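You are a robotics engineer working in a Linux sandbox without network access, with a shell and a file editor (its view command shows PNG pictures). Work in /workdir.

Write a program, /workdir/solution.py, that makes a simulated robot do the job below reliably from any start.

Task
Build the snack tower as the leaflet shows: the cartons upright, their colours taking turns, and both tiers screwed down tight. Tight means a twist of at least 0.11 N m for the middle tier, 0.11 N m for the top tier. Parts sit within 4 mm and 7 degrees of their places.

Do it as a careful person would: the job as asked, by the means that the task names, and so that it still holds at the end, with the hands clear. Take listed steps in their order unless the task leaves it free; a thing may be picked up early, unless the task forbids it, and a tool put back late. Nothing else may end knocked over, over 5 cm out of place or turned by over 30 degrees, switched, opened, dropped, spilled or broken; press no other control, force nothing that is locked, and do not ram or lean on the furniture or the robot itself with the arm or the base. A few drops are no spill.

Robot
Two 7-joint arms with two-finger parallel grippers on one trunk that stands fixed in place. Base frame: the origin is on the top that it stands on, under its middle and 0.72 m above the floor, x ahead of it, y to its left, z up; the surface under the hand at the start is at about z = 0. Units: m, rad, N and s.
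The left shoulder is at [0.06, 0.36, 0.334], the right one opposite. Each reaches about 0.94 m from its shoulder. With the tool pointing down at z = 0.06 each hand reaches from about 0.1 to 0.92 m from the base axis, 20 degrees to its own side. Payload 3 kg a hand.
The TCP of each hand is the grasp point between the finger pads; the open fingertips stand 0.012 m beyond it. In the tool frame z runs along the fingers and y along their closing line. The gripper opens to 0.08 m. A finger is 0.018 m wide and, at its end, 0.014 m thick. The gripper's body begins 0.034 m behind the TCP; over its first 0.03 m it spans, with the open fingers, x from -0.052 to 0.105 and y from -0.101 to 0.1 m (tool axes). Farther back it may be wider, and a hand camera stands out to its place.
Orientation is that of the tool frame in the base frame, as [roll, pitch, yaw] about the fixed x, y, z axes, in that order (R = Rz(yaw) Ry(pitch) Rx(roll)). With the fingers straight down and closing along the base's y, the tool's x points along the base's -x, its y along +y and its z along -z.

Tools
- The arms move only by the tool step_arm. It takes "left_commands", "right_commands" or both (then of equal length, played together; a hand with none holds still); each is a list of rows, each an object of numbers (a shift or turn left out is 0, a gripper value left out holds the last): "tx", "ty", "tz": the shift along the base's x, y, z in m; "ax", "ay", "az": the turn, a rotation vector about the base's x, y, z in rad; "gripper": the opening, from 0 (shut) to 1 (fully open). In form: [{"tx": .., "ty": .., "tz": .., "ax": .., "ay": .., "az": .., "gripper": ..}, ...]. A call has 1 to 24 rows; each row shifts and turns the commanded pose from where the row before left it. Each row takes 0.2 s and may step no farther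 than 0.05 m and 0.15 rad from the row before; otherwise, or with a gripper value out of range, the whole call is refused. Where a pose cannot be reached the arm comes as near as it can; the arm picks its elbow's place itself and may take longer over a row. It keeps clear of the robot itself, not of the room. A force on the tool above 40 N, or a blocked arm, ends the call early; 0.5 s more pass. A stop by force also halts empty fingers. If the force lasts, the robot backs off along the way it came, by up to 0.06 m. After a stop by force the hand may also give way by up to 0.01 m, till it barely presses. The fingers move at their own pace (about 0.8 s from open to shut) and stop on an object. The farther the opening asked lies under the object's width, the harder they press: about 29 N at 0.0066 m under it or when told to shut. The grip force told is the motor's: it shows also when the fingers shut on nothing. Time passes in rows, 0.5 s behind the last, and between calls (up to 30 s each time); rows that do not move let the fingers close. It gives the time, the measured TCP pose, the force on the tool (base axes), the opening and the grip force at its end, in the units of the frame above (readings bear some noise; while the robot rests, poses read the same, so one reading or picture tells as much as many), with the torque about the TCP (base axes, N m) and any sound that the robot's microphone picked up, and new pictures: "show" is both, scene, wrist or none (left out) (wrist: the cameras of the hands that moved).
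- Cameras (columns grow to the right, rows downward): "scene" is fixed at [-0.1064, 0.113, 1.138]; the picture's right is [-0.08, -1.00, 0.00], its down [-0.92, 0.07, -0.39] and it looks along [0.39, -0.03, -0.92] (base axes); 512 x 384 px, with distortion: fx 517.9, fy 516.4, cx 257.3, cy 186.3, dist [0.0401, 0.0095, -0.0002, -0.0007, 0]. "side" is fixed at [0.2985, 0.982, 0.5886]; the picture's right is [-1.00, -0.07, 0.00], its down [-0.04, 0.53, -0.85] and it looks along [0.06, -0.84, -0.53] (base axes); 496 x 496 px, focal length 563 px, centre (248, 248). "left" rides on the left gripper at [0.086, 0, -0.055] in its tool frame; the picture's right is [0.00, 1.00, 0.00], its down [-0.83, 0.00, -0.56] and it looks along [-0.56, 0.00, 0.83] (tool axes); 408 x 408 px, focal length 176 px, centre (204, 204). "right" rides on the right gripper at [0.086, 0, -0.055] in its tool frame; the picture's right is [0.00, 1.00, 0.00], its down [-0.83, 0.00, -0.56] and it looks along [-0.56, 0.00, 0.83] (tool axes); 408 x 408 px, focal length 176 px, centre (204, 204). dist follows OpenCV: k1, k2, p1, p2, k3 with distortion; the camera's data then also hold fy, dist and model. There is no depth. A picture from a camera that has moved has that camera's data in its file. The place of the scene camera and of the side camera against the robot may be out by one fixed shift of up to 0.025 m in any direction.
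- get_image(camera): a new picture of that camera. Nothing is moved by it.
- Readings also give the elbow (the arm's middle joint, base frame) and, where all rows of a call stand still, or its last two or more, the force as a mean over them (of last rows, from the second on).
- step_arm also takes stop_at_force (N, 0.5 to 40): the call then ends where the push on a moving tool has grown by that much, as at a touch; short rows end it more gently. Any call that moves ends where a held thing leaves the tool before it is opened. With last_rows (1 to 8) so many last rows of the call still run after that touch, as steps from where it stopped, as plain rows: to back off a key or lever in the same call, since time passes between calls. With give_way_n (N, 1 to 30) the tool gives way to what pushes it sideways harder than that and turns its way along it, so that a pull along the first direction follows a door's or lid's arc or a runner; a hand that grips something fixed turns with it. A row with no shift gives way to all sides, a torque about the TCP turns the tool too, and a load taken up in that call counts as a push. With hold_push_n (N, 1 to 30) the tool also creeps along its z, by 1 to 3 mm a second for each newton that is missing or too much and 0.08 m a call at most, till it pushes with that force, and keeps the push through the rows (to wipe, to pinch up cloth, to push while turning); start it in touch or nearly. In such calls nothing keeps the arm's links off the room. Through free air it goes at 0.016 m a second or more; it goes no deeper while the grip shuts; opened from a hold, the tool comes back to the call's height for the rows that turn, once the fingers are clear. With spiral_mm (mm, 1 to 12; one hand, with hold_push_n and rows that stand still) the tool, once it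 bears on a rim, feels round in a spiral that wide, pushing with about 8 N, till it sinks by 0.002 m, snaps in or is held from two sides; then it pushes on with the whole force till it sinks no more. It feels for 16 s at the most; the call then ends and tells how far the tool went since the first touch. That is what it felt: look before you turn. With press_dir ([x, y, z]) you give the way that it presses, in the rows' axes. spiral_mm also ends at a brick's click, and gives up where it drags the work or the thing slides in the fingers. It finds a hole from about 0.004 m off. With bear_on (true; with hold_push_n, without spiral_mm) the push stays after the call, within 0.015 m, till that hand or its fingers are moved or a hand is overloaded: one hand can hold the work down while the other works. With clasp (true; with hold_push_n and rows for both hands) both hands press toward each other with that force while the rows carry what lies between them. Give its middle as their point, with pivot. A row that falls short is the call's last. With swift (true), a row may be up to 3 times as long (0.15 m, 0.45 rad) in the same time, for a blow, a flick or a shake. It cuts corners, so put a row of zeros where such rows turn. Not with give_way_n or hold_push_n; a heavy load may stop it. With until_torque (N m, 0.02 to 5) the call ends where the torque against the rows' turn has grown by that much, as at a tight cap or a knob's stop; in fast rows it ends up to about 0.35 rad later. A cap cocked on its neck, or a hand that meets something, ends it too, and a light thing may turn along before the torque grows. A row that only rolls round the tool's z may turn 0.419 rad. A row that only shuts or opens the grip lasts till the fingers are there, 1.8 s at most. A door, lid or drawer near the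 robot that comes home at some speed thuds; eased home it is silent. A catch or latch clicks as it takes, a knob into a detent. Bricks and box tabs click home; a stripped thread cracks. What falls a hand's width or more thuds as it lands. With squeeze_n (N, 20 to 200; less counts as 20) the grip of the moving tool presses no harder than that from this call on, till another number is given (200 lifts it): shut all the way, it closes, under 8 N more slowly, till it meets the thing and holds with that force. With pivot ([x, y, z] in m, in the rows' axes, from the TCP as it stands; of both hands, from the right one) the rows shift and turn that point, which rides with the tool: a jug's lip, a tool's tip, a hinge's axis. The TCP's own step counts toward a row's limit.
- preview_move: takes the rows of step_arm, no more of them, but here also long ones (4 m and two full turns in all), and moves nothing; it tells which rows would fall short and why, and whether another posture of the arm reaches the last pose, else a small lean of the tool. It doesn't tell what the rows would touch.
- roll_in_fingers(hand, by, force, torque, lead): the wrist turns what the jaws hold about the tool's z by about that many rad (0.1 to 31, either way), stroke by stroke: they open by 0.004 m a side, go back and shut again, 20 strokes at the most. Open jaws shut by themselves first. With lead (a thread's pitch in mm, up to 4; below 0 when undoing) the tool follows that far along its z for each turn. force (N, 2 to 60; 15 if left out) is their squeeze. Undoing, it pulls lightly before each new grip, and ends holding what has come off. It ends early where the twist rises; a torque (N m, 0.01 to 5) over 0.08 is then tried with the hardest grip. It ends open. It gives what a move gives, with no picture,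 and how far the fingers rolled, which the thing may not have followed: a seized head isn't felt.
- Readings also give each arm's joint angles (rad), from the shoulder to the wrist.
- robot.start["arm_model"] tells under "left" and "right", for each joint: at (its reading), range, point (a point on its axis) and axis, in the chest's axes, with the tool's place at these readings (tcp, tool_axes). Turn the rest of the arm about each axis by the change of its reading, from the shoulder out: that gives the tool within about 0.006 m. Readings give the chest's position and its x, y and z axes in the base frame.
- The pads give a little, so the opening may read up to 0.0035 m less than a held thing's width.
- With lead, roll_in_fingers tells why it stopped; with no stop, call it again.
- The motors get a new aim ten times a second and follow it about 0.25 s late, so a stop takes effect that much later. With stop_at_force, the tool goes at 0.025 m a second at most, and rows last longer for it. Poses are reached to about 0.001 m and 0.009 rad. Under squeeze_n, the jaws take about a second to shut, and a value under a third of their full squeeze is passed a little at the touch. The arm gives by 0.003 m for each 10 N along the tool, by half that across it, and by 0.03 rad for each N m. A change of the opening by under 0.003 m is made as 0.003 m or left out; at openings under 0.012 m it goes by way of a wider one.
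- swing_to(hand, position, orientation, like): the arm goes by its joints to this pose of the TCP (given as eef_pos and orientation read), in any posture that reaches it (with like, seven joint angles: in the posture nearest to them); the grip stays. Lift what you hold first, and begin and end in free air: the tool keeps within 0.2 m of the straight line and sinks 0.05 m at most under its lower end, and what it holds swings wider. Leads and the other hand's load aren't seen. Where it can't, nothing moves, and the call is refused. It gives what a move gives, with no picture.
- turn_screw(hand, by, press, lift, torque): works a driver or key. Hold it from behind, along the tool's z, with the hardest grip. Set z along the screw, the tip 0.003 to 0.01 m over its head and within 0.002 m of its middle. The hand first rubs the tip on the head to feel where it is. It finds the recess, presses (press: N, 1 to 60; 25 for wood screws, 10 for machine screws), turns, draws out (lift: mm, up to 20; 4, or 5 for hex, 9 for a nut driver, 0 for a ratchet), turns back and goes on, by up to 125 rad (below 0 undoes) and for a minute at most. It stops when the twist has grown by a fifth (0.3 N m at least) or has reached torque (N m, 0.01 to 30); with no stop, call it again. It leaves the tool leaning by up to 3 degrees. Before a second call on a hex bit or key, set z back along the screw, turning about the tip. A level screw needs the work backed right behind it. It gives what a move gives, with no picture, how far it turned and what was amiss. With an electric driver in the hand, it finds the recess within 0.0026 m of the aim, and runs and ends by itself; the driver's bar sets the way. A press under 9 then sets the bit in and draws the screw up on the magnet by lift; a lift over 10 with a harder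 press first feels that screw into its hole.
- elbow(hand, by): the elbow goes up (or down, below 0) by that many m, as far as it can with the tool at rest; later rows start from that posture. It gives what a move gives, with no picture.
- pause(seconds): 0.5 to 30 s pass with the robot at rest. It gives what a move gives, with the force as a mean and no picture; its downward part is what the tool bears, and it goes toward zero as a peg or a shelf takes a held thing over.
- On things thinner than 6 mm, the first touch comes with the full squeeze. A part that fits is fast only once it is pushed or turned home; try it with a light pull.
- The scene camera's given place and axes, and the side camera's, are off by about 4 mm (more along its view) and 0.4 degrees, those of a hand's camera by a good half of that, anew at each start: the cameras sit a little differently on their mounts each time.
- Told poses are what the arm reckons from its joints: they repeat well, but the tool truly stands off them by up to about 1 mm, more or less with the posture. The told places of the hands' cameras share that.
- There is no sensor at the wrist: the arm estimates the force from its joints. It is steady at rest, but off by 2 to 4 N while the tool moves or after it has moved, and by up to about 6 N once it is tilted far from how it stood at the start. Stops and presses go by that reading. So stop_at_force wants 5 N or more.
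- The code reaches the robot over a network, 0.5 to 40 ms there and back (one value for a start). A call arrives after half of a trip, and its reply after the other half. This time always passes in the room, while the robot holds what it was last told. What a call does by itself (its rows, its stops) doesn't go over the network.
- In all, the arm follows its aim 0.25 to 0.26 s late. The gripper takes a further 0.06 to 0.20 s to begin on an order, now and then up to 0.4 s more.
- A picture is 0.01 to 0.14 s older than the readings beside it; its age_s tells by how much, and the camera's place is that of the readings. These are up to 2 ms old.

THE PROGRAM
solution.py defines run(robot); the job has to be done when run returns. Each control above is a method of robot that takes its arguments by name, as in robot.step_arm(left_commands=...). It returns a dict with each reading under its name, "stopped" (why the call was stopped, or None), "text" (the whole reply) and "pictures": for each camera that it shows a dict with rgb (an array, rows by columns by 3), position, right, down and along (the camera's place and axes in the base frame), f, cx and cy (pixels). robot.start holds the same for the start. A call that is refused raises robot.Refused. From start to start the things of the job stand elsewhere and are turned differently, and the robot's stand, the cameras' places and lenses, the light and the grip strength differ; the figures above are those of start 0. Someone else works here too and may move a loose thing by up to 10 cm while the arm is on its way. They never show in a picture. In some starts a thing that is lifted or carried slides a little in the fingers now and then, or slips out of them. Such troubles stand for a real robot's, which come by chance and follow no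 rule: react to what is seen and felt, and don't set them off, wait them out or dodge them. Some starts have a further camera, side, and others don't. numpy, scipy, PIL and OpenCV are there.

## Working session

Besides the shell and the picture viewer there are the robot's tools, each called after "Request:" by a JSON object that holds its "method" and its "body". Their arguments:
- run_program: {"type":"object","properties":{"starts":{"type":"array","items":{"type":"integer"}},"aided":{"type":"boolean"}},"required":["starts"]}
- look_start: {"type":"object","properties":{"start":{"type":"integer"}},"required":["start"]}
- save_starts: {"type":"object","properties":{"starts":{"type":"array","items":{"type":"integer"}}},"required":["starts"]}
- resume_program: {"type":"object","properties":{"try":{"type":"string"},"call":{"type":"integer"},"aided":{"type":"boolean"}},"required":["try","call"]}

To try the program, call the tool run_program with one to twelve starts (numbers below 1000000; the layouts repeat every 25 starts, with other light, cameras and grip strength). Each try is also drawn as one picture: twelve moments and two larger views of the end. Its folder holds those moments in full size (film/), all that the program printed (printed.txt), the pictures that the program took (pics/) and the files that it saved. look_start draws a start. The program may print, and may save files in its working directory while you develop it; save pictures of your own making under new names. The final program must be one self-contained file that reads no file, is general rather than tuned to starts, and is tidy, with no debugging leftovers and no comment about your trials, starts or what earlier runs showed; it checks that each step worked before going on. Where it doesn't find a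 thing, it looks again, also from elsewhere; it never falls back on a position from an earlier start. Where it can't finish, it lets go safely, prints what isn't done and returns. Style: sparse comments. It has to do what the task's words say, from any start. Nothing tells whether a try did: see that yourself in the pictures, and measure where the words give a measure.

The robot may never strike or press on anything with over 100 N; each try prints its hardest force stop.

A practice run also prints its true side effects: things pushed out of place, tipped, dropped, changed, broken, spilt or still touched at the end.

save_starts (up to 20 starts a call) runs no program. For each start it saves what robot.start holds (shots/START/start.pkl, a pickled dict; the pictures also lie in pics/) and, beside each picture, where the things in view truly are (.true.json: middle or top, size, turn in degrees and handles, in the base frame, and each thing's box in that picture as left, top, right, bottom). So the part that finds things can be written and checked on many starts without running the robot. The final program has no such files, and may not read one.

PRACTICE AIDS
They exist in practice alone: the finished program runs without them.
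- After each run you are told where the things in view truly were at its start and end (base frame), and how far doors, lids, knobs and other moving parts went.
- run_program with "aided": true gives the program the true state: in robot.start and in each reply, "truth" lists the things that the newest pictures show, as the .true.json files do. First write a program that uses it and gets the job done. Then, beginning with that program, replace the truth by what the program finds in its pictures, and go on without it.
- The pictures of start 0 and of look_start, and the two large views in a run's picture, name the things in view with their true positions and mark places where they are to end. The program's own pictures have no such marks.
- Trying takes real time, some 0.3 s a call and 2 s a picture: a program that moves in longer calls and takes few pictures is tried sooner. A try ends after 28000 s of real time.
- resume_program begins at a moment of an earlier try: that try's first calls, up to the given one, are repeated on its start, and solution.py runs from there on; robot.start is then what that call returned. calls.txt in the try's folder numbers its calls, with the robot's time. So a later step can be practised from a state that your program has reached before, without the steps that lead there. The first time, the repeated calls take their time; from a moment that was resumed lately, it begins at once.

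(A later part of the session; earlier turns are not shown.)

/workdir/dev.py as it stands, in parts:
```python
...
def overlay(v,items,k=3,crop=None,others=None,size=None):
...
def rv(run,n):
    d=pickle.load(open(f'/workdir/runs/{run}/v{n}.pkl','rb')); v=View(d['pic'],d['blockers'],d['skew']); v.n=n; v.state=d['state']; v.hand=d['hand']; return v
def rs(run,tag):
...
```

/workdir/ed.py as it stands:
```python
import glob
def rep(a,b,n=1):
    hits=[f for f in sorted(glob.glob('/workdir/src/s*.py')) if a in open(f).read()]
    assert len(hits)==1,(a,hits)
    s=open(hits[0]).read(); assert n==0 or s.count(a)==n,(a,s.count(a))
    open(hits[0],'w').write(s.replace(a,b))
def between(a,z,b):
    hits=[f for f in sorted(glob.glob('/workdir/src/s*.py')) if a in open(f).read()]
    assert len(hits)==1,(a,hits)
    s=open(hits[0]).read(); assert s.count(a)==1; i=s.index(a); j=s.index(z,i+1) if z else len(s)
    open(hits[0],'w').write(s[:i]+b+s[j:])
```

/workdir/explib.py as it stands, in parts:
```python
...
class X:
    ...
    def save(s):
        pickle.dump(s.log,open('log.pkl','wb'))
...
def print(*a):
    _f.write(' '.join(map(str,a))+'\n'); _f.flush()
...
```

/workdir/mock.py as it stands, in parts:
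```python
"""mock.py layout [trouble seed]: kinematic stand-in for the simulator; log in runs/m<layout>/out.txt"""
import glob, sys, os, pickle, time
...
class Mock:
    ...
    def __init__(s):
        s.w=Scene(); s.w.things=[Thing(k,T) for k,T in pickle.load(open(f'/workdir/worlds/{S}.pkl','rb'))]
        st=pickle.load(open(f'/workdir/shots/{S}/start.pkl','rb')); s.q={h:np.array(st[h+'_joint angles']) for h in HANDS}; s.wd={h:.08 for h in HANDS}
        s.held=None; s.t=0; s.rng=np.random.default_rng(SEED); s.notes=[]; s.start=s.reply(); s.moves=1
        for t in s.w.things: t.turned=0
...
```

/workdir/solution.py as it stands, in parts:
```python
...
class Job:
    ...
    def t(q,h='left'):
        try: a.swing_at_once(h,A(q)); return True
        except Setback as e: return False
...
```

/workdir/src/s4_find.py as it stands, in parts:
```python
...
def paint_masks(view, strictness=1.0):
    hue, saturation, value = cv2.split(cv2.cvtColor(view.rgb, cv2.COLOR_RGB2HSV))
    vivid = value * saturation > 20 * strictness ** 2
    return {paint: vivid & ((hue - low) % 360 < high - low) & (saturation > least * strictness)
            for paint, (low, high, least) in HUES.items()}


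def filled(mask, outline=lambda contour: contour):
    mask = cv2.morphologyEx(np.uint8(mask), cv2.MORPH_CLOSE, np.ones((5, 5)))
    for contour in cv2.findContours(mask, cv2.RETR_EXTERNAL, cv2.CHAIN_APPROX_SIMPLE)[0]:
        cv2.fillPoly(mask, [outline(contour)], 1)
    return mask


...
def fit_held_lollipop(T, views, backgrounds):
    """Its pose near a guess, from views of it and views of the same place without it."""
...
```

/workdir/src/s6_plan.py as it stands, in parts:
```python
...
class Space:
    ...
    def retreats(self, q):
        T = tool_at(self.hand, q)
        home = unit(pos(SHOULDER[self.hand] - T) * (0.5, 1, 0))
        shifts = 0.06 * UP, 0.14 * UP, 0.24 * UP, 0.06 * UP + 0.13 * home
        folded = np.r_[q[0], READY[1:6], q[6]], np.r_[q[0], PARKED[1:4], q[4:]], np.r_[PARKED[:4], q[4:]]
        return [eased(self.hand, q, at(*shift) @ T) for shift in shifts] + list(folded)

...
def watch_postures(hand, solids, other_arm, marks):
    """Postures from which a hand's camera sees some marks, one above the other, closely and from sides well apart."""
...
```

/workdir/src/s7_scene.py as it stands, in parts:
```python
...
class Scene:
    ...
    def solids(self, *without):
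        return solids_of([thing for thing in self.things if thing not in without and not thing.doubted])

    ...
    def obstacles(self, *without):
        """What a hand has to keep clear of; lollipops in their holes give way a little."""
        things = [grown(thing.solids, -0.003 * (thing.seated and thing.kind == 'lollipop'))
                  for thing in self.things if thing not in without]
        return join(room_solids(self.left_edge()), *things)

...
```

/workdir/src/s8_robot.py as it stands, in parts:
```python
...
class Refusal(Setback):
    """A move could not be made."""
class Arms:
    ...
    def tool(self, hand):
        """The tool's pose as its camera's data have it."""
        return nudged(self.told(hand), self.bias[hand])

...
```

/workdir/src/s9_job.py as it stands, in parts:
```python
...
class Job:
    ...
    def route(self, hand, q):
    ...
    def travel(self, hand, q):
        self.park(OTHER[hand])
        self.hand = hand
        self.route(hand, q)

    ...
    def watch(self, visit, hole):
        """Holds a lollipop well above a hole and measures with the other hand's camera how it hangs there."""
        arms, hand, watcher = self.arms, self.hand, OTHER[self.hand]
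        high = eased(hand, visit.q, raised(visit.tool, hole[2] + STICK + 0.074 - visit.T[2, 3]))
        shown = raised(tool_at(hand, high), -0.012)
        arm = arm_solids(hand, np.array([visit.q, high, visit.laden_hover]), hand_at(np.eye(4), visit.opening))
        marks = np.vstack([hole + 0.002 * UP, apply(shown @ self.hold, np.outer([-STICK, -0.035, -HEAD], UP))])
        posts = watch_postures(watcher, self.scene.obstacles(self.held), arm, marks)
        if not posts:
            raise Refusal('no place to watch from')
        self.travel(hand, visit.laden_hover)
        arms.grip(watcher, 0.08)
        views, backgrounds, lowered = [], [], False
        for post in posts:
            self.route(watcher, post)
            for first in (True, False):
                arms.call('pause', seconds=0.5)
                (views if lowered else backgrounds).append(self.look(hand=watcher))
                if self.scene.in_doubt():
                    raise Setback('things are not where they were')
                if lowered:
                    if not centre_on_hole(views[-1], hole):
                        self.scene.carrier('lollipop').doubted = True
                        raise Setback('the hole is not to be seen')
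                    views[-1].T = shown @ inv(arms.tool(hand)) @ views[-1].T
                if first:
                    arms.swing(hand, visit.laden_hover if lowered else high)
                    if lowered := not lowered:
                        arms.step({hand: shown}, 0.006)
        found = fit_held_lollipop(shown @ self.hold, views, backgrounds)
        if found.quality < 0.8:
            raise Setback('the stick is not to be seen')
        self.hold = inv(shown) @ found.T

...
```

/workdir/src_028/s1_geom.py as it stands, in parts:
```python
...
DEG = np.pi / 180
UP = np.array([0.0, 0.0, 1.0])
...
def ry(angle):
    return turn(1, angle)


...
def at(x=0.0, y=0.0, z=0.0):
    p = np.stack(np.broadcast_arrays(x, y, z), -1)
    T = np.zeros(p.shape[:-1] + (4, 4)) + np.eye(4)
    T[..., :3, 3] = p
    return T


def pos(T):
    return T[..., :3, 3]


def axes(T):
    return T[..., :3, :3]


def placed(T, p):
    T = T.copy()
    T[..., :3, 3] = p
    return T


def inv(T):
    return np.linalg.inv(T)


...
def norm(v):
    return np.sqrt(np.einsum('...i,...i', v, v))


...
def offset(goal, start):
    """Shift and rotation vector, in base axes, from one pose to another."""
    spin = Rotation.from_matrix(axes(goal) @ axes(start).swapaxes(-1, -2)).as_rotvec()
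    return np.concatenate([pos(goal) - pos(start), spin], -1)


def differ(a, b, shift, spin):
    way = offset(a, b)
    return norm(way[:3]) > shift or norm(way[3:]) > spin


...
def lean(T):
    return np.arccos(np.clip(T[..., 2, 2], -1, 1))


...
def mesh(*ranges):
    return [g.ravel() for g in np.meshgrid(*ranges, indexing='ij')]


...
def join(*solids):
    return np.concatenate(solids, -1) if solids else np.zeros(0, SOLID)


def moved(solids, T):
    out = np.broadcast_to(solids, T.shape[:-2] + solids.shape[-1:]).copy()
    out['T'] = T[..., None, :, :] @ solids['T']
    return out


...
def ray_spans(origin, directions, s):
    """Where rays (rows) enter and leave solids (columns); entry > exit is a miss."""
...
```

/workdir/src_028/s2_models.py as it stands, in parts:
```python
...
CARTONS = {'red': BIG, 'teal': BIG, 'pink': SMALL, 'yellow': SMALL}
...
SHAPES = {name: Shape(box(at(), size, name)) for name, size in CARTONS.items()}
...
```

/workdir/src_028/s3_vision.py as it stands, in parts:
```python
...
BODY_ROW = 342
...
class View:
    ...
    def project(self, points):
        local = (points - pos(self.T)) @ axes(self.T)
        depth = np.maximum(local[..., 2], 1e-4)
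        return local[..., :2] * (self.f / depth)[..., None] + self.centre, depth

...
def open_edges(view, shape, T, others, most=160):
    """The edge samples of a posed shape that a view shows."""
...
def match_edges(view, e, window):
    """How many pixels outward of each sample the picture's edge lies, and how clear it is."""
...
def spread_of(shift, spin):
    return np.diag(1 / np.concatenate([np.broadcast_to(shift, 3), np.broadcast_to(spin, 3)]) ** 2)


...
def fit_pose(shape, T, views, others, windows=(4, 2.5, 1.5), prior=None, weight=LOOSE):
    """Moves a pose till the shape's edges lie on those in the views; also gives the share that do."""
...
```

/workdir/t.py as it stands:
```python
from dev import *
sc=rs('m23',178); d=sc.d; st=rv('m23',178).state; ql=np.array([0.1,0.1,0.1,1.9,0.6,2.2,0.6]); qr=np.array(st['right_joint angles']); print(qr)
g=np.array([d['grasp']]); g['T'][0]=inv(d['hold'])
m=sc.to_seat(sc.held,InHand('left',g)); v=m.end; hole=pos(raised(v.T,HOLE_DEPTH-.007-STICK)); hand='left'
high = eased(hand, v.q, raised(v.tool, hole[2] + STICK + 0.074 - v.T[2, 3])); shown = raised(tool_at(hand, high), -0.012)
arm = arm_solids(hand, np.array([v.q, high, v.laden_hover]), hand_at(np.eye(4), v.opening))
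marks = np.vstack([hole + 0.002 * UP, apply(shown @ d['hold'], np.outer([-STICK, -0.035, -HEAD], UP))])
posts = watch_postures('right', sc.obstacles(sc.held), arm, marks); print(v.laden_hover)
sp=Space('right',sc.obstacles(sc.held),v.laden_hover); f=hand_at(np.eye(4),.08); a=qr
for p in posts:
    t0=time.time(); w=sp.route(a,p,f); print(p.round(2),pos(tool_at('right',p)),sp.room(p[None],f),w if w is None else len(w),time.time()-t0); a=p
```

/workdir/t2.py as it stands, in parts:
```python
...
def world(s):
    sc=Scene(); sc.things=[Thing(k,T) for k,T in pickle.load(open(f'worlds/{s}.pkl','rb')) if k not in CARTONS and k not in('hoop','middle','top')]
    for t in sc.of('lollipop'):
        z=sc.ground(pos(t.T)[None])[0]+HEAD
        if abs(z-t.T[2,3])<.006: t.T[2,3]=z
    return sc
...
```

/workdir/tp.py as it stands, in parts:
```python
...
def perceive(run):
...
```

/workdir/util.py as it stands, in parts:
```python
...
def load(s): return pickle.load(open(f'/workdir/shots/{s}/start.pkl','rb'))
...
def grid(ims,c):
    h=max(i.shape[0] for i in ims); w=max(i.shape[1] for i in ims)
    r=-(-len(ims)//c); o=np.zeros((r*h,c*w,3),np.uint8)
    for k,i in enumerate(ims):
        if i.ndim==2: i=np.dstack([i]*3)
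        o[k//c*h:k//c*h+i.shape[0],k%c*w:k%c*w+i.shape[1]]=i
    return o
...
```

```bash
cd /workdir && export OMP_NUM_THREADS=1 && python - <<'E'
from ed import *
rep("shifts = 0.06 * UP, 0.14 * UP, 0.24 * UP, 0.06 * UP + 0.13 * home","shifts = 0.06 * UP, 0.14 * UP, 0.24 * UP, 0.06 * UP + 0.13 * home, (0, 0.12 * np.sign(home[1]), 0)")
rep('''            self.route(watcher, post)
            for first''','''            try:
                self.route(watcher, post)
            except Refusal:
                continue
            for first''')
rep('''        posts = watch_postures(watcher, self.scene.obstacles(self.held), arm, marks)
        if not posts:
            raise Refusal('no place to watch from')
        self.travel(hand, visit.laden_hover)''','''        self.travel(hand, visit.laden_hover)''')
rep('''        for post in posts:
            try:''','''        for post in watch_postures(watcher, self.scene.obstacles(self.held), arm, marks):
            try:''')
rep('''        found = fit_held_lollipop(shown''','''        if len(views) < 2:
            raise Refusal('no places to watch from')
        found = fit_held_lollipop(shown''')
E
python t.py; python - <<'E'
from dev import *
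for d in sorted(glob.glob('runs/02[2578]_start*')):
    s=int(d.split('start')[1])
    if s<22: continue
    L=open(d+'/out.txt').read(); L=L[:L.index('MOVE')]; n=12+L.count('look v')
    things=pickle.load(open(f'{d}/f{n}.pkl','rb'))['things']
    if len(things)<22:
        import tp; things=[vars(t) for t in tp.perceive(d[5:])[2].things] if s in(54,71) else things
    print(s,n,len(things),end='; ')
    if len(things)==22: pickle.dump([(t['kind'],t['T']) for t in things],open(f'worlds/{s}.pkl','wb'))
E
sed -i "s#shots/{S}/start.pkl#shots/{S%25}/start.pkl#" mock.py; ls worlds | grep -v cam | tr '\n' ' '
```

```text
[ 0.   -0.65  0.    1.85  0.    1.6  -1.8 ]
[0.143  0.1116 0.1487 1.9492 0.6202 2.1765 0.572 ]
[ 0.99 -0.26  0.14  2.65 -2.27  0.8  -2.87] [0.3373 0.0652 0.3242] [0.02] None 0.5901143550872803
[ 0.99 -0.37  0.15  2.73  0.81 -0.03 -0.71] [0.3259 0.0487 0.3512] [0.02] 2 0.14073801040649414
[0.23 0.37 0.23 2.43 1.69 1.62 1.15] [0.3736 0.0315 0.2257] [0.02] 2 0.0868978500366211
22 12 22; 24 12 22; 28 12 22; 32 12 22; 36 12 22; 37 12 22; 41 12 22; 49 12 22; 53 12 22; 54 16 22; 55 12 22; 56 14 22; 57 12 22; 59 12 22; 61 12 22; 65 12 22; 66 12 22; 71 16 22; 75 12 22; 76 13 22; 0.pkl 1.pkl 10.pkl 11.pkl 12.pkl 13.pkl 14.pkl 15.pkl 16.pkl 17.pkl 18.pkl 19.pkl 2.pkl 20.pkl 21.pkl 22.pkl 23.pkl 24.pkl 28.pkl 3.pkl 32.pkl 36.pkl 37.pkl 4.pkl 41.pkl 49.pkl 5.pkl 53.pkl 54.pkl 55.pkl 56.pkl 57.pkl 59.pkl 6.pkl 61.pkl 65.pkl 66.pkl 7.pkl 71.pkl 75.pkl 76.pkl 8.pkl 9.pkl 
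```

```bash
cd /workdir && for s in 66 76 57 61 55; do echo == $s; grep -B4 "SETBACK it did not go in" runs/028_start$s/out.txt | grep -v "^--\|SETBACK" | awk 'NR%4==2||NR%4==3' | cut -c1-165 | sed 's/STOP in row/S/' | head -8; grep -B14 "SETBACK it did not go in" runs/028_start$s/out.txt | grep " PUT" | cut -c1-130 | head -4; done
```

```text
== 66
   349 466.9 step l n9 by(0.2 0.2 -17.0|-0.1 0.0 0.1) e(-0.1 -0.2 12.2|-0.0 -0.1 -0.1) F[1.5, 0.5, -0.1] Tz 0.24 z159.9 w37.1 STOP  row 7 (left hand): the force on t
  look v106 0.6s hold q0.55 (0.3 -0.1 0.6|-0.1 -11.9 -0.1) err(2.3 0.7 0.6) tilt 0.1/10;
   357 473.8 step l n8 by(0.4 0.1 -16.2|0.1 0.0 0.0) e(0.4 0.1 12.8|0.4 0.1 -0.1) F[2.6, 0.2, 2.2] Tz 0.3 z159.7 w37.1 STOP  row 6 (left hand): the force on the tool
  look v109 0.7s hold q0.53 (-2.3 0.0 2.8|0.0 -2.6 -0.2) err(-0.8 1.2 -0.0) tilt 0.2/0;
   365 480.1 step l n9 by(-0.1 -0.1 -17.2|-0.1 -0.2 0.2) e(0.2 0.3 12.6|-0.1 -0.2 0.2) F[3.3, 0.0, 0.6] Tz 0.44 z159.6 w37.1 STOP  row 5 (left hand): the force on th
  look v112 0.7s hold q0.55 (-2.0 -0.1 2.3|-0.1 -3.5 0.0) err(-0.3 1.0 -0.1) tilt 0.8/2;
   373 487.3 step l n9 by(-0.1 -0.2 -17.5|-0.1 0.0 0.1) e(-0.8 -0.4 12.9|0.1 -0.1 -0.1) F[2.5, 0.3, -1.2] Tz 0.23 z159.7 w37.1 STOP  row 6 (left hand): the force on 
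  look v115 0.7s hold q0.54 (-2.3 -0.0 2.8|-0.0 -2.5 -0.2) err(-0.8 1.9 -0.1) tilt 0.3/1;
 PUT seat yellow[0.364 0.005 0.172] lean 11 -> [0.362 0.005 0.145] lean 0 left cost 1.1 w38 tilt 38 [0.0s]
 PUT seat yellow[0.362 0.006 0.158] lean 0 -> [0.362 0.005 0.145] lean 0 left cost 2.1 w38 tilt 38 [0.0s]
 PUT seat yellow[0.363 0.005 0.158] lean 0 -> [0.362 0.005 0.145] lean 0 left cost 3.1 w38 tilt 47 [0.0s]
 PUT seat yellow[0.363 0.005 0.158] lean 1 -> [0.362 0.005 0.145] lean 0 left cost 4.1 w38 tilt 47 [0.0s]
== 76
   146 199.1 step l n9 by(-0.3 -1.1 -17.4|-0.1 -0.3 -0.0) e(-0.3 0.1 -0.0|0.1 -0.3 -0.1) F[1.9, 0.9, -0.5] Tz 0.29 z104.0 w21.4 
  look v54 0.5s hold q0.65 (-14.6 1.9 8.2|0.5 -12.7 1.1) err(-24.6 -6.0 7.0) tilt 12.8/0;
   158 220.3 step l n8 by(-0.3 0.3 -16.2|0.0 -0.1 0.0) e(0.3 0.5 0.2|-0.0 0.1 -0.0) F[1.7, 0.2, -2.2] Tz 0.2 z104.3 w21.4 
  look v58 0.7s hold q0.67 (-9.7 0.7 4.7|0.2 -3.5 0.4) err(-12.1 -3.5 3.6) tilt 5.2/2;
   364 504.0 step r n9 by(-0.2 -0.3 -17.4|0.4 -0.4 -0.3) e(-0.5 -0.5 0.6|-0.0 -0.1 -0.2) F[-0.3, -1.8, 1.4] Tz 0.2 z166.2 w37.2 STOP  row 9 (right hand): the force o
  look v117 0.5s hold q0.62 (5.7 -0.2 0.1|-0.5 18.6 0.5) err(8.0 7.4 -0.3) tilt 17.5/1;
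   380 525.2 step r n9 by(0.0 0.4 -16.8|0.1 -0.2 0.1) e(-0.5 -0.5 9.4|-0.2 0.1 0.1) F[-1.0, -2.5, -0.5] Tz 0.03 z175.2 w37.2 STOP  row 7 (right hand): the force on t
  look v121 0.7s hold q0.76 (-4.2 -0.2 5.6|-0.7 18.3 0.7) err(0.4 -0.2 -4.4) tilt 17.1/1;
 PUT seat teal[0.38  0.108 0.148] lean 92 -> [ 0.342 -0.156  0.064] lean 0 left cost 1.5 w22 tilt 40 [0.0s]
 PUT seat teal[ 0.318 -0.163  0.178] lean 14 -> [ 0.342 -0.156  0.064] lean 0 left cost 2.5 w22 tilt 40 [0.0s]
 PUT seat yellow[0.291 0.204 0.151] lean 0 -> [ 0.301 -0.131  0.145] lean 0 right cost 0.1 w38 tilt 11 [0.0s]
 PUT seat yellow[ 0.31  -0.119  0.264] lean 27 -> [ 0.301 -0.131  0.145] lean 0 right cost 1.1 w38 tilt 10 [0.0s]
== 57
   79 99.0 step l n8 by(0.5 -0.5 -16.4|-0.1 -0.1 -0.3) e(0.5 -0.7 11.3|-0.3 -0.2 -0.0) F[-0.1, -0.2, -1.7] Tz -0.09 z78.1 w47.0 STOP  row 6 (left hand): the force on
  look v32 0.1s hold q0.87 (-1.2 -0.2 1.4|-0.0 0.1 0.1) err(-2.4 1.4 0.4) tilt 0.4/1;
   115 152.9 step l n8 by(0.8 0.1 -16.8|-0.1 -0.0 0.1) e(0.8 -0.2 7.8|0.1 0.0 -0.1) F[0.9, 0.2, 0.4] Tz -0.1 z111.1 w21.3 STOP  row 8 (left hand): the force on the t
  look v45 0.1s hold q0.57 (-1.2 -0.2 2.7|-0.2 -0.2 0.0) err(-1.1 -1.8 -3.4) tilt 0.2/1;
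   446 612.2 step l n8 by(-0.5 -0.2 -16.8|-0.1 -0.1 0.2) e(0.7 -0.1 1.8|-0.2 -0.1 -0.3) F[-2.1, 0.7, 3.0] Tz -0.42 z166.1 w37.2 
  look v142 0.7s hold q0.57 (1.6 -0.2 0.4|0.3 -7.5 -0.6) err(-0.8 2.1 1.0) tilt 11.8/3;
 PUT seat red[0.504 0.195 0.147] lean 56 -> [ 0.353 -0.102  0.064] lean 0 left cost 0.7 w48 tilt 50 [0.0s]
 PUT seat red[0.371 0.3   0.168] lean 1 -> [ 0.353 -0.101  0.064] lean 0 left cost 0.0 w22 tilt 10 [0.0s]
 PUT seat pink[ 0.214 -0.004  0.179] lean 26 -> [ 0.283 -0.131  0.145] lean 0 left cost 2.5 w38 tilt 40 [0.0s]
== 61
   113 153.2 step r n9 by(0.2 0.3 -17.0|0.0 -0.3 0.1) e(-0.4 -0.6 -0.2|-0.0 -0.1 -0.1) F[-0.6, -1.8, 1.6] Tz -0.01 z100.8 w21.4 
  look v43 0.7s hold q0.62 (-2.5 0.2 6.4|-1.2 -12.6 0.8) err(0.3 -12.0 -5.3) tilt 13.0/0;
   349 485.7 step l n7 by(0.0 -0.1 -12.2|-0.2 -0.3 0.2) e(0.2 0.0 5.9|-0.1 -0.4 -0.3) F[-0.8, 1.1, 0.7] Tz 0.07 z175.9 w28.8 STOP  row 7 (left hand): the force on th
  look v111 0.1s hold q0.69 (-0.1 0.2 -1.1|0.0 -0.4 0.1) err(-0.1 0.6 1.4) tilt 0.3/0;
   357 496.0 step l n7 by(0.4 -0.9 -12.5|0.2 0.0 -0.4) e(-0.4 0.2 6.0|-0.1 0.1 -0.1) F[-0.4, 0.0, -1.6] Tz -0.13 z175.5 w28.8 STOP  row 6 (left hand): the force on t
  look v114 0.1s hold q0.70 (-0.2 -0.0 -1.5|-0.0 -0.2 -0.2) err(-0.3 1.5 1.1) tilt 0.1/0;
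 PUT seat teal[0.363 0.243 0.167] lean 1 -> [0.312 0.028 0.064] lean 0 right cost 0.0 w22 tilt 10 [0.0s]
 PUT seat middle[ 0.277 -0.226  0.125] lean 1 -> [0.25  0.032 0.116] lean 0 left cost 0.1 w30 tilt 0 [0.0s]
 PUT seat middle[0.251 0.032 0.123] lean 0 -> [0.251 0.032 0.116] lean 0 left cost 0.1 w30 tilt 0 [0.0s]
== 55
   336 458.5 step l n9 by(0.6 0.2 -17.1|0.2 0.1 -0.2) e(-0.5 0.4 4.7|-0.1 0.0 0.1) F[0.3, -0.5, -0.1] Tz -0.06 z152.4 w37.2 STOP  row 9 (left hand): the force on the
  look v103 0.1s hold q0.59 (-10.6 -0.1 7.9|-0.2 28.7 0.1) err(-11.1 4.5 -0.2) tilt 0.4/29;
   344 465.5 step l n9 by(0.2 -0.5 -16.9|-0.3 0.1 -0.0) e(-1.0 0.5 3.4|-0.2 -0.0 -0.0) F[-1.8, 0.9, 2.0] Tz 0.06 z151.3 w37.2 STOP  row 9 (left hand): the force on t
  look v106 0.6s hold q0.72 (-1.0 0.3 2.9|-0.2 10.9 0.1) err(-1.7 1.0 -2.1) tilt 17.2/29;
   499 707.3 step r n4 by(-0.2 0.1 -4.6|-0.2 -0.1 -0.0) e(0.1 -0.2 0.4|-0.3 -0.0 0.0) F[-0.9, 1.2, 0.5] Tz -0.32 z60.1 w37.2 
  look v163 0.6s hold q0.62 (-13.7 0.0 14.7|0.3 41.6 -0.2) err(-12.9 21.2 -4.9) tilt 41.5/1;
 PUT seat pink[ 0.291 -0.011  0.255] lean 28 -> [ 0.3   -0.014  0.145] lean 0 left cost 0.4 w38 tilt 38 [0.0s]
 PUT seat pink[ 0.3   -0.013  0.15 ] lean 0 -> [ 0.3   -0.014  0.145] lean 0 left cost 1.4 w38 tilt 39 [0.0s]
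 PUT aside pink[0.312 0.225 0.131] lean 91 -> [0.36  0.209 0.036] lean 0 right cost 1.4 w38 tilt 81 [0.1s]
```

```bash
cd /workdir && export OMP_NUM_THREADS=1 && cat > t.py <<'E'
from dev import *
ims=[]
for run,n in (('76',54),('76',117),('76',121),('61',43),('55',163),('55',103),('66',106),('57',142)):
    run='028_start'+run; v=rv(run,n); sc=rs(run,n)
    im=overlay(v,[(sc.held.shape,sc.held.T)],3,others=sc.solids(sc.held)); ims.append(cv2.resize(im[330:1080,300:930],None,fx=.6,fy=.6,interpolation=cv2.INTER_AREA))
save('a',grid(ims,4))
E
python t.py; sed -n '/^def open_edges/,/^def camera_skew/p' src/s3_vision.py; sed -n '/^class Shape/,/^def hand_solids/p' src/s2_models.py; grep -n "CARTONS" src/s2_models.py
```

```text
def open_edges(view, shape, T, others, most=160):
    """The edge samples of a posed shape that a view shows."""
    e, R, eye = shape.edges, axes(T).T, pos(view.T)
    p = apply(T, e['p'])
    facing_a, facing_b = dot(e['a'] @ R, unit(p - eye)), dot(e['b'] @ R, unit(p - eye))
    inner = (facing_a < -0.12) & (facing_b < -0.12)
    index = np.flatnonzero((inner | (facing_a * facing_b <= 0)) & view.shows(view.project(p)[0]))
    index = index[np.linspace(0, len(index) - 1, min(len(index), most)).astype(int)]
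    e, p, inner = e[index], p[index], inner[index]
    tangent = e['tangent'] @ R
    ray = p - eye - tangent * dot(p - eye, tangent)[:, None]
    normal = unit(cross(tangent, ray))
    normal[dot(normal, (e['a'] + e['b']) @ R) < 0] *= -1
    k = np.minimum(e['radius'] / np.maximum(norm(ray), 1e-6), 1)[:, None]
    normal = normal * np.sqrt(1 - k * k) - k * unit(ray)
    p = p + normal * e['radius'][:, None]
    pixel, depth = view.project(p)

    sight = unit(pos(T) - eye)
    others = join(others, view.blockers)
    others = others[norm(cross(pos(others['T']) - eye, sight)) < norm(others['half']) + others['grow'] + shape.radius]
    solids = join(moved(shape.solids, T), others)
    enter, leave = ray_spans(eye, p + normal * 0.0002 - eye, solids)
    hit = (enter < leave) & (leave > 0)
    hit[np.arange(len(e)), e['owner']] = False
    paint = shape.solids['paint'][e['owner']]
    behind = np.where(hit, enter, 9).argmin(1)
    alike = hit.any(1) & (solids['paint'][behind] == paint)
    clear = ~(hit & (enter < 1 - 0.002 / depth[:, None])).any(1) & view.shows(pixel) & (k[:, 0] < 0.9)
    flat = (normal @ axes(view.T))[:, :2]
    found = dict(index=index, p=p, normal=normal, pixel=pixel, across=unit(flat), paint=paint, rim=~inner,
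                 plain=inner | alike | (paint == 'plain'), gain=view.f / depth / np.maximum(norm(flat), 1e-6))
    return {name: value[clear] for name, value in found.items()}


def match_edges(view, e, window):
    """How many pixels outward of each sample the picture's edge lies, and how clear it is."""
    if not len(e['p']):
        return np.zeros(0), np.zeros(0)
    steps = np.arange(-np.ceil(window) - 2, np.ceil(window) + 2.1, 0.5)
    line = e['pixel'][:, None] + steps[:, None] * e['across'][:, None]
    beside = (e['across'][:, ::-1] * (0.7, -0.7))[:, None]
    strip = np.clip(np.stack([line - beside, line, line + beside]), 0, view.rgb.shape[1] - 1)
    rgb = lookup(view.rgb, strip).mean(0)
    logs = np.log(rgb + 10)
    jump = logs[:, :-6] - logs[:, 6:]
    slope = norm(rgb[:, 2:-4] - rgb[:, 4:-2])
    tone = np.array([TONES[paint] for paint in e['paint']])
    strength = np.tanh(np.where(e['plain'][:, None], 2.0 * norm(jump), dot(jump, tone[:, None])))
    before, here, after = slope[:, :-2], slope[:, 1:-1], slope[:, 2:]
    steps, strength = steps[4:-4], strength[:, 1:-1] * ((here >= before) & (here > after))
    strength = strength * (here > 0.7 * ndimage.maximum_filter1d(here * (strength > 0.2), 7, axis=1))
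    best = np.arange(len(rgb)), (strength * np.exp(-0.5 * (steps / window) ** 2)).argmax(1)
    bend = np.minimum(before[best] - 2 * here[best] + after[best], -1e-6)
    shift = steps[best[1]] + 0.25 * np.clip((before[best] - after[best]) / bend, -1, 1)
    return shift, np.clip((strength[best] - 0.15) / 0.45, 0, 1)


def spread_of(shift, spin):
    return np.diag(1 / np.concatenate([np.broadcast_to(shift, 3), np.broadcast_to(spin, 3)]) ** 2)


LOOSE = spread_of(0.02, 0.4)


def fit_pose(shape, T, views, others, windows=(4, 2.5, 1.5), prior=None, weight=LOOSE):
    """Moves a pose till the shape's edges lie on those in the views; also gives the share that do."""
    prior = T if prior is None else prior
    quality, n = 0.0, 6 + len(views)
    # One more unknown for each view: how much blur and shade swell the outline.
    stiffness = np.eye(n) / 0.2 ** 2
    stiffness[:6, :6] = weight
    for window in windows:
        rows = [(np.zeros((0, n)), [], [], [], [])]
        for view, column in zip(views, np.eye(len(views))):
            e = open_edges(view, shape, T, others, most=max(90, 420 // len(views)))
            shift, clear = match_edges(view, e, window)
            J = e['gain'][:, None] * np.hstack([e['normal'], cross(e['p'] - pos(T), e['normal'])])
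            trust = clear * np.where(e['plain'], 0.5, 1) * min(1, 50 / max(len(shift), 1)) / 0.5 ** 2
            rows.append((np.hstack([J, np.outer(e['rim'], column)]), shift, trust, clear, np.where(e['plain'], 0.25, 1)))
        J, shift, trust, clear, share = (np.concatenate(column) for column in zip(*rows))
        if len(shift) < 8:
            return T, 0.0
        pull, step = np.r_[offset(prior, T), np.zeros(len(views))], np.zeros(n)
        for scale in window * np.array([1.0, 0.6, 0.45, 0.35, 0.35]):
            w = trust / (1 + ((shift - J @ step) / scale) ** 2) ** 1.5
            step = np.linalg.solve(J.T @ (J * w[:, None]) + stiffness, J.T @ (w * shift) + stiffness @ pull)
        T = nudged(T, step[:6])
        quality = float((share * clear * np.exp(-0.5 * ((shift - J @ step) / 0.8) ** 2)).sum() / (share.sum() + 4))
    return T, quality


def camera_skew(pictures, width):
class Shape:
    def __init__(self, *solids, step=0.003):
        self.solids = join(*solids)
        self.edges = edge_samples(self.solids, step)
        self.radius = norm(self.edges['p']).max() + self.solids['grow'].max()


def around(n):
    return rz(np.arange(n) * 2 * np.pi / n)


def hand_solids(width):
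107:CARTONS = {'red': BIG, 'teal': BIG, 'pink': SMALL, 'yellow': SMALL}
118:SHAPES = {name: Shape(box(at(), size, name)) for name, size in CARTONS.items()}
```

View /workdir/v/a.png

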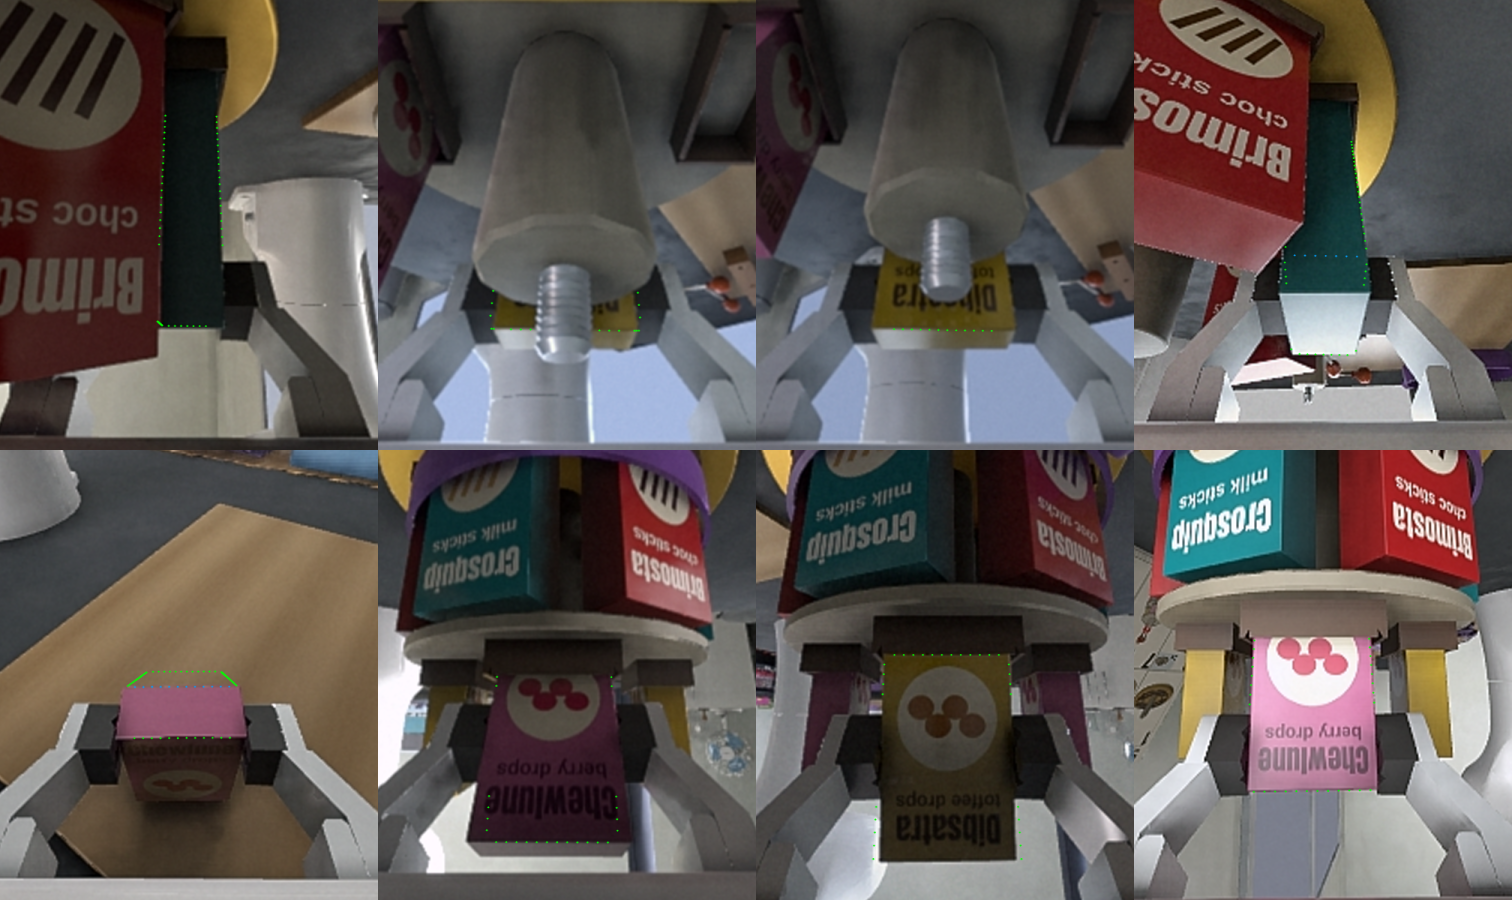

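```bash
cd /workdir && export OMP_NUM_THREADS=1 && cat > hd.py <<'E'
from dev import *
import re
D=[]
for d in sorted(glob.glob('runs/02[2578]_start*')):
    run=d[5:]; seq=0; k=0
    for l in open(d+'/out.txt'):
        if l.startswith('MOVE'): seq+=1; k=0
        m=re.match(r'  look v(\d+) \S+ hold',l)
        if not m: continue
        n=int(m[1]); s=pickle.load(open(f'{d}/s{n}.pkl','rb')); t=[t for t in s['things'] if t['held']]
        if not t or t[0]['kind'] not in CARTONS: continue
        t=t[0]; v=rv(run,n); nominal=v.tool@inv(s['grasp']['T']); k+=1
        G=[g for g in v.state.get('truth') or [] if t['kind'] in g['name'] and norm(g['centre']-pos(nominal))<.03]
        if not G: continue
        g=G[0]; a=np.arange(-45,45.1,.5)*DEG; P=v.tool@at(z=.003)@ry(a)@at(z=-.003)@inv(s['grasp']['T'])
        cost=((lean(P)/DEG-g['tilt'])/.7)**2+(norm(pos(P)-g['centre'])/.002)**2
        i=cost.argmin(); T=placed(P[i],g['centre'])
        D.append(dict(run=run,n=n,seq=seq,k=k,kind=t['kind'],true=T,est=t['T'],nominal=nominal,a=a[i]/DEG,shift=(g['centre']-pos(P[i]))@axes(v.tool),q=t['quality'],tool=v.tool,hold=s['hold']))
pickle.dump(D,open('holds.pkl','wb')); print(len(D))
A=np.array([abs(x['a']) for x in D]); print(np.histogram(A,[0,1.2,2.2,4,6,10,20,50]))
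prev=None
for x in D:
    if prev and (prev['run'],prev['seq'])==(x['run'],x['seq']): da,ds=x['a']-prev['a'],x['shift']-prev['shift']
    else: da,ds=x['a'],x['shift']
    if abs(da)>4.5 or norm(ds)>.0038: print(x['run'][4:],x['n'],x['k'],x['kind'],da,(ds*1000).round(0),'err',round(norm(offset(x['est'],x['true'])[3:])/DEG),round(1000*norm(pos(x['est']-x['true']))),end=' | ')
    prev=x
E=np.array([norm(offset(x['est'],x['true'])[3:])/DEG for x in D]); print(np.histogram(E,[0,2,4,6,10,20,50]))
E
python hd.py
```

```text
1145
(array([902, 148,  56,  24,  11,   1,   3]), array([ 0. ,  1.2,  2.2,  4. ,  6. , 10. , 20. , 50. ]))
start12 26 1 red 0.0 [ 3.  2. -2.] err 0 3 | start12 33 1 teal 0.5 [ 1. -0. 14.] err 0 2 | start12 77 1 pink -5.0 [-11.   0.  20.] err 0 2 | start12 78 2 pink 29.5 [4. 0. 0.] err 1 1 | start12 112 1 pink 8.0 [-0.  0. -0.] err 8 2 | start14 22 1 red 0.5 [3. 1. 2.] err 0 2 | start2 68 1 teal 0.0 [ 3.  0. -4.] err 1 4 | start24 108 1 pink 7.499999999999999 [ 3. -1. -1.] err 8 3 | start24 109 2 pink -7.499999999999999 [-1.  2.  0.] err 0 2 | start24 121 14 pink 7.0 [-1.  2.  0.] err 7 2 | start24 122 15 pink -8.0 [ 0. -0.  0.] err 2 2 | start24 127 20 pink 6.0 [-1.  2.  0.] err 6 2 | start24 128 21 pink -6.5 [ 0. -0.  1.] err 0 2 | start24 153 14 pink 8.5 [-0. -2. -1.] err 8 3 | start24 154 15 pink -8.5 [-0. -1.  1.] err 1 3 | start24 171 2 pink -6.5 [ 1.  0. -1.] err 3 1 | start8 115 1 pink -22.5 [ 0. -0.  0.] err 23 1 | start8 116 2 pink 23.0 [ 1. -1. -1.] err 1 2 | start8 141 2 yellow 5.5 [-0. -0. -2.] err 6 2 | start8 142 3 yellow -5.0 [1. 0. 0.] err 1 2 | start53 103 2 yellow -15.5 [ 1. -2.  0.] err 7 4 | start53 104 3 yellow 15.5 [ 0. -1. -0.] err 7 5 | start53 136 2 pink 5.0 [ 1.  1. -1.] err 5 3 | start53 137 3 pink -5.5 [ 1.  0. -1.] err 1 3 | start54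 54 1 red 5.0 [-4. -0.  3.] err 3 1 | start55 57 3 red 2.0 [ 3. -0.  2.] err 0 1 | start55 99 1 pink -8.0 [ 1. -1.  1.] err 9 1 | start55 100 2 pink 9.0 [-0.  1. -0.] err 27 12 | start55 107 9 pink 22.5 [ 1. -0.  1.] err 21 2 | start55 108 10 pink -18.0 [-1. -0.  0.] err 2 1 | start55 128 10 pink 4.0 [-1.  1.  4.] err 9 2 | start55 129 11 pink -8.0 [ 1. -1. -0.] err 1 2 | start55 140 1 pink 0.0 [-4. -0.  2.] err 1 1 | start75 51 2 teal -5.0 [ 3. -0. -0.] err 5 2 | (array([992,  70,   8,  41,   9,  25]), array([ 0,  2,  4,  6, 10, 20, 50]))
```

```bash
cd /workdir && export OMP_NUM_THREADS=1 && sed -n '/^class View/,/^def open_edges/p' src/s3_vision.py | head -30; grep -n "^TONES" -A5 src/s3_vision.py; cat > hd2.py <<'E'
from dev import *
D=[x for x in pickle.load(open('holds.pkl','rb')) if abs(x['a'])<3.2 and norm(x['shift'])<.0035]
D=[x for i,x in enumerate(D) if x['q']<.62 or i%5==0 or differ(x['est'],x['true'],.004,.08)][int(sys.argv[1])::2]
rng=np.random.default_rng(1); out=[]
for x in D:
    view=rv(x['run'],x['n']); s=pickle.load(open(f"runs/{x['run']}/s{x['n']}.pkl",'rb')); shape=SHAPES[x['kind']]
    others=join(*[moved(SHAPES[t['kind']].solids,t['T']) for t in s['things'] if not t['held'] and not t['doubted']])
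    def fit(T,shift,spin):
        B=np.kron(np.eye(2),axes(view.tool)); W=B@spread_of((shift,.0005,shift),np.minimum(spin,(.01,.1,.015)))@B.T
        return fit_pose(shape,T,[view],others,(6,4,2.5,1.5)[2*(shift<.001):],T,W)
    vv,uu=mesh(np.arange(2,BODY_ROW,3),np.arange(110,300,3)); vv=vv.astype(int); uu=uu.astype(int)
    rays=np.c_[(np.c_[uu,vv]-view.centre)/view.f,np.ones(len(uu))]@axes(view.T).T
    near=others[norm(pos(others['T']-view.T))<.2]; S=join(near,view.blockers[:6])
    en,lv=ray_spans(pos(view.T),rays,S); dep=np.where((en<lv)&(lv>0),en,9); same=(S['paint'][dep.argmin(1)]==x['kind'])&(dep.min(1)<9); dep=dep.min(1)
    own=filled(paint_masks(view,.68)[x['kind']])[vv,uu]>0
    def feat(T,q):
        e=open_edges(view,shape,T,others,420); sh,cl=match_edges(view,e,1.5); t=shape.edges['tangent'][e['index']]@axes(T).T
        L=norm(view.project(e['p']+.003*t)[0]-e['pixel']) if len(t) else np.zeros(0); m=cl*np.exp(-.5*(sh/1.)**2); w=np.where(e['plain'],.25,1)
        e2=dict(e,plain=np.ones(len(L),bool)); sh2,cl2=match_edges(view,e2,1.5); m2=cl2*np.exp(-.5*(sh2/1.)**2)
        a,b=[z[:,0] for z in ray_spans(pos(view.T),rays,moved(shape.solids,T))]; vis=(a<b)&(a<dep+.002)
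        return dict(T=T,q=q,n=w.sum(),Lm=(L*m*w).sum(),La=(L*w).sum(),Lm2=(L*np.maximum(m,m2)*w).sum(),pin=(vis&own&~same).sum(),pout=(vis&~own).sum())
    gx,gz,gp=mesh([-.006,0,.006],[-.006,0,.006,.012],np.arange(-36,37,9)*DEG); H=[]
    for G in view.tool@at(gx,0,gz)@ry(gp)@inv(view.tool)@x['nominal']:
        T,q=fit(G,.003,.2)
        if q>.3: H.append((T,q))
    U=[]
    for T,q in sorted(H,key=lambda h:-h[1]):
        if all(differ(T,u[0],.0012,.025) for u in U): U.append((T,q))
    pri=[x['nominal']]+[view.tool@at(rng.normal(0,.003),0,-rng.uniform(0,.008))@ry(rng.normal(0,sd))@inv(view.tool)@x['nominal'] for sd in (.03,.15,.3)]
    out.append(dict(x,H=[feat(*u) for u in U[:25]],P=[(p,feat(*fit(p,.0007,.02))) for p in pri]))
pickle.dump(out,open(f'holds{sys.argv[1]}.pkl','wb')); print(len(out))
E
time (python hd2.py 0 & python hd2.py 1; wait)
```

```text
class View:
    """A hand camera's picture, with what of the robot stood in its way."""

    def __init__(self, picture, blockers, skew=np.eye(4)):
        rgb = np.asarray(picture['rgb'], np.float32)
        pale = (np.ptp(rgb, axis=2) < 0.16 * rgb.max(2)) & (rgb.max(2) < 245)
        cast = rgb[pale].mean(0) if pale.sum() > 300 else np.ones(3, np.float32)
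        self.rgb = rgb * np.clip(cast.mean() / cast, 0.95, 1.05)
        told = at(*picture['position'])
        told[:3, :3] = Rotation.from_matrix(np.array([picture[k] for k in ('right', 'down', 'along')]).T).as_matrix()
        self.T, self.tool = told @ skew, told @ inv(MOUNT)
        self.f, self.centre = picture['f'], np.array([picture['cx'], picture['cy']]) - 0.5
        self.blockers, self.last_row = blockers, BODY_ROW

    def project(self, points):
        local = (points - pos(self.T)) @ axes(self.T)
        depth = np.maximum(local[..., 2], 1e-4)
        return local[..., :2] * (self.f / depth)[..., None] + self.centre, depth

    def shows(self, pixels, margin=3):
        return ((pixels > margin) & (pixels < np.array([self.rgb.shape[1] - 1, self.last_row]) - margin)).all(-1)


def open_edges(view, shape, T, others, most=160):
6:TONES = {'red': (2.4, -2.0, -0.4), 'teal': (-2.4, 1.6, 0.8), 'pink': (1.2, -3.6, 2.4), 'yellow': (0, 2.6, -2.4),
7-         'purple': (0, -3.0, 3.0), 'orange': (3.2, -2.4, -0.8), 'brown': (0, -3.0, 0), 'beige': (-0.4, 0, 3.6),
8-         'white': (0, 0, 2.6), 'wood': (4.0, 0, -3.0), 'paper': (1.5, 1.5, 0), 'plain': (0, 0, 0)}
9-BODY_ROW = 342
10-MOUNT = at(0.0856, 0, -0.0546) @ ry(-34.22 * DEG) @ rz(np.pi / 2)
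11-
174
174
real	2m54.184s
user	5m30.311s
sys	0m1.152s
```

```bash
cd /workdir && export OMP_NUM_THREADS=1 && cat > hd3.py <<'E'
from dev import *
D=sum((pickle.load(open(f'holds{k}.pkl','rb')) for k in (0,1)),[])
def foot(x,T): 
    h=CARTONS[x['kind']][2]/2; return norm(pos((T-x['nominal'])@at(z=-h)))
for x in D:
    for h in x['H']: h['e']=foot(x,h['T'])
    x['R']=[]
    for p,f in x['P']:
        f['e']=foot(x,f['T']); rel=[inv(x['tool'])@h['T']@inv(p)@x['tool'] for h in x['H']]
        x['R'].append((f,[(h,norm(pos(r)),lean(r)) for h,r in zip(x['H'],rel)]))
def test(name,score,gate,margin,least=.4,ks=0,ka=0):
    bad=np.zeros((2,4),int)
    for x in D:
        for k,(f,H) in enumerate(x['R']):
            C=[(score(h)-ks*s-ka*a,h) for h,s,a in H if (f['q']<gate or (s<.004 and a<.08)) and h['q']>least]
            b=max(C,key=lambda c:c[0],default=(-9,None)); r=b[1] if b[0]>score(f)+margin else f
            bad[:,k]+=(r['e']>.003,r['e']>.007)
    return bad
print(len(D),'old',test('old',lambda h:h['q'],.55,.1).tolist(),'never',test('old',lambda h:h['q'],.55,9).tolist())
S={'q':lambda h:h['q'],'pix':lambda h:h['Lm']/(h['La']+20),'pix100':lambda h:h['Lm']/(h['La']+100),'pix2':lambda h:(h['Lm']+h['Lm2'])/2/(h['La']+100),
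 'qlog':lambda h:h['q']+.2*np.log(h['Lm']+20),'qlog2':lambda h:h['q']+.4*np.log(h['Lm']+20),'qn':lambda h:h['q']+.2*np.log(h['n']+4),
 'reg':lambda h:h['q']+.6*np.log(max(h['pin']-.3*h['pout'],0)+30),'reg2':lambda h:h['q']+1.2*np.log(max(h['pin']-.5*h['pout'],0)+30),
 'reg3':lambda h:(h['Lm']+h['Lm2'])/2/(h['La']+100)+.6*np.log(max(h['pin']-.3*h['pout'],0)+30)}
for n,s in S.items():
    R=[(test(n,s,g,m,.35,ks,ka),g,m,ks,ka) for g in (.55,.7) for m in (.05,.1) for ks,ka in((0,0),(3,.1),(6,.25),(10,.5))]
    R.sort(key=lambda r:(r[0]@[12,1,.5,.2]).sum()); print(n,*[(r[0].tolist(),r[1:]) for r in R[:2]])
E
python hd3.py
```

```text
348 old [[59, 157, 169, 173], [23, 69, 84, 81]] never [[1, 222, 309, 319], [0, 63, 188, 250]]
q ([[20, 114, 139, 146], [7, 23, 50, 59]], (0.55, 0.1, 10, 0.5)) ([[27, 103, 133, 139], [9, 22, 44, 57]], (0.7, 0.1, 10, 0.5))
pix ([[14, 97, 126, 134], [4, 23, 50, 57]], (0.55, 0.1, 10, 0.5)) ([[17, 110, 126, 133], [5, 35, 49, 56]], (0.55, 0.1, 6, 0.25))
pix100 ([[12, 91, 125, 131], [2, 22, 50, 65]], (0.55, 0.05, 10, 0.5)) ([[8, 111, 151, 156], [2, 30, 73, 90]], (0.55, 0.1, 10, 0.5))
pix2 ([[1, 71, 121, 145], [0, 17, 55, 87]], (0.7, 0.1, 10, 0.5)) ([[4, 67, 98, 119], [2, 10, 35, 59]], (0.55, 0.05, 10, 0.5))
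qlog ([[19, 108, 127, 134], [4, 22, 48, 53]], (0.55, 0.1, 10, 0.5)) ([[25, 95, 119, 127], [7, 21, 43, 51]], (0.7, 0.1, 10, 0.5))
qlog2 ([[23, 107, 118, 127], [6, 27, 44, 48]], (0.55, 0.1, 10, 0.5)) ([[28, 107, 121, 130], [11, 32, 50, 52]], (0.55, 0.1, 6, 0.25))
qn ([[15, 105, 141, 141], [2, 21, 46, 61]], (0.55, 0.1, 10, 0.5)) ([[20, 95, 135, 135], [5, 20, 41, 59]], (0.7, 0.1, 10, 0.5))
reg ([[20, 109, 125, 129], [5, 24, 40, 47]], (0.55, 0.1, 10, 0.5)) ([[28, 100, 117, 122], [8, 23, 34, 45]], (0.7, 0.1, 10, 0.5))
reg2 ([[29, 110, 131, 134], [7, 26, 43, 55]], (0.55, 0.1, 10, 0.5)) ([[37, 120, 136, 134], [9, 34, 45, 50]], (0.55, 0.1, 6, 0.25))
reg3 ([[1, 62, 103, 109], [0, 12, 35, 53]], (0.7, 0.1, 10, 0.5)) ([[1, 75, 110, 114], [0, 14, 39, 55]], (0.55, 0.1, 10, 0.5))
```

```bash
cd /workdir && export OMP_NUM_THREADS=1 && python - <<'E'
s=open('hd3.py').read(); s=s[:s.index("print(len(D),'old'")]
exec(s)
for n,sc in {'2only':lambda h:h['Lm2']/(h['La']+100),'mix':lambda h:(h['Lm']+h['Lm2'])/2/(h['La']+100),'mix200':lambda h:1.2*(h['Lm']+h['Lm2'])/2/(h['La']+200),'2only200':lambda h:1.2*h['Lm2']/(h['La']+200)}.items():
    R=[(test(n,sc,g,m,.3,ks,ka),g,m,ks,ka) for g in (.6,.7) for m in (.04,.08) for ks,ka in((3,.1),(6,.25),(10,.25),(8,.4))]
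    R.sort(key=lambda r:(r[0]@[12,1,.5,.2]).sum()); print(n,*[(r[0].tolist(),r[1:]) for r in R[:3]])
E
```

```text
2only ([[3, 58, 74, 78], [0, 11, 24, 22]], (0.6, 0.08, 10, 0.25)) ([[4, 52, 72, 75], [0, 10, 22, 21]], (0.7, 0.08, 10, 0.25)) ([[3, 56, 75, 94], [0, 11, 25, 39]], (0.6, 0.08, 8, 0.4))
mix ([[3, 63, 93, 92], [1, 12, 27, 36]], (0.7, 0.08, 10, 0.25)) ([[3, 69, 95, 97], [1, 13, 29, 38]], (0.6, 0.08, 10, 0.25)) ([[5, 59, 90, 91], [3, 14, 25, 39]], (0.7, 0.08, 6, 0.25))
mix200 ([[7, 61, 84, 83], [0, 10, 25, 32]], (0.6, 0.04, 10, 0.25)) ([[8, 54, 81, 78], [0, 9, 23, 30]], (0.7, 0.04, 10, 0.25)) ([[5, 68, 102, 98], [0, 17, 33, 39]], (0.7, 0.08, 10, 0.25))
2only200 ([[6, 52, 85, 96], [0, 8, 30, 47]], (0.7, 0.08, 8, 0.4)) ([[6, 60, 83, 84], [0, 10, 27, 31]], (0.6, 0.08, 10, 0.25)) ([[7, 53, 81, 81], [0, 9, 25, 30]], (0.7, 0.08, 10, 0.25))
```

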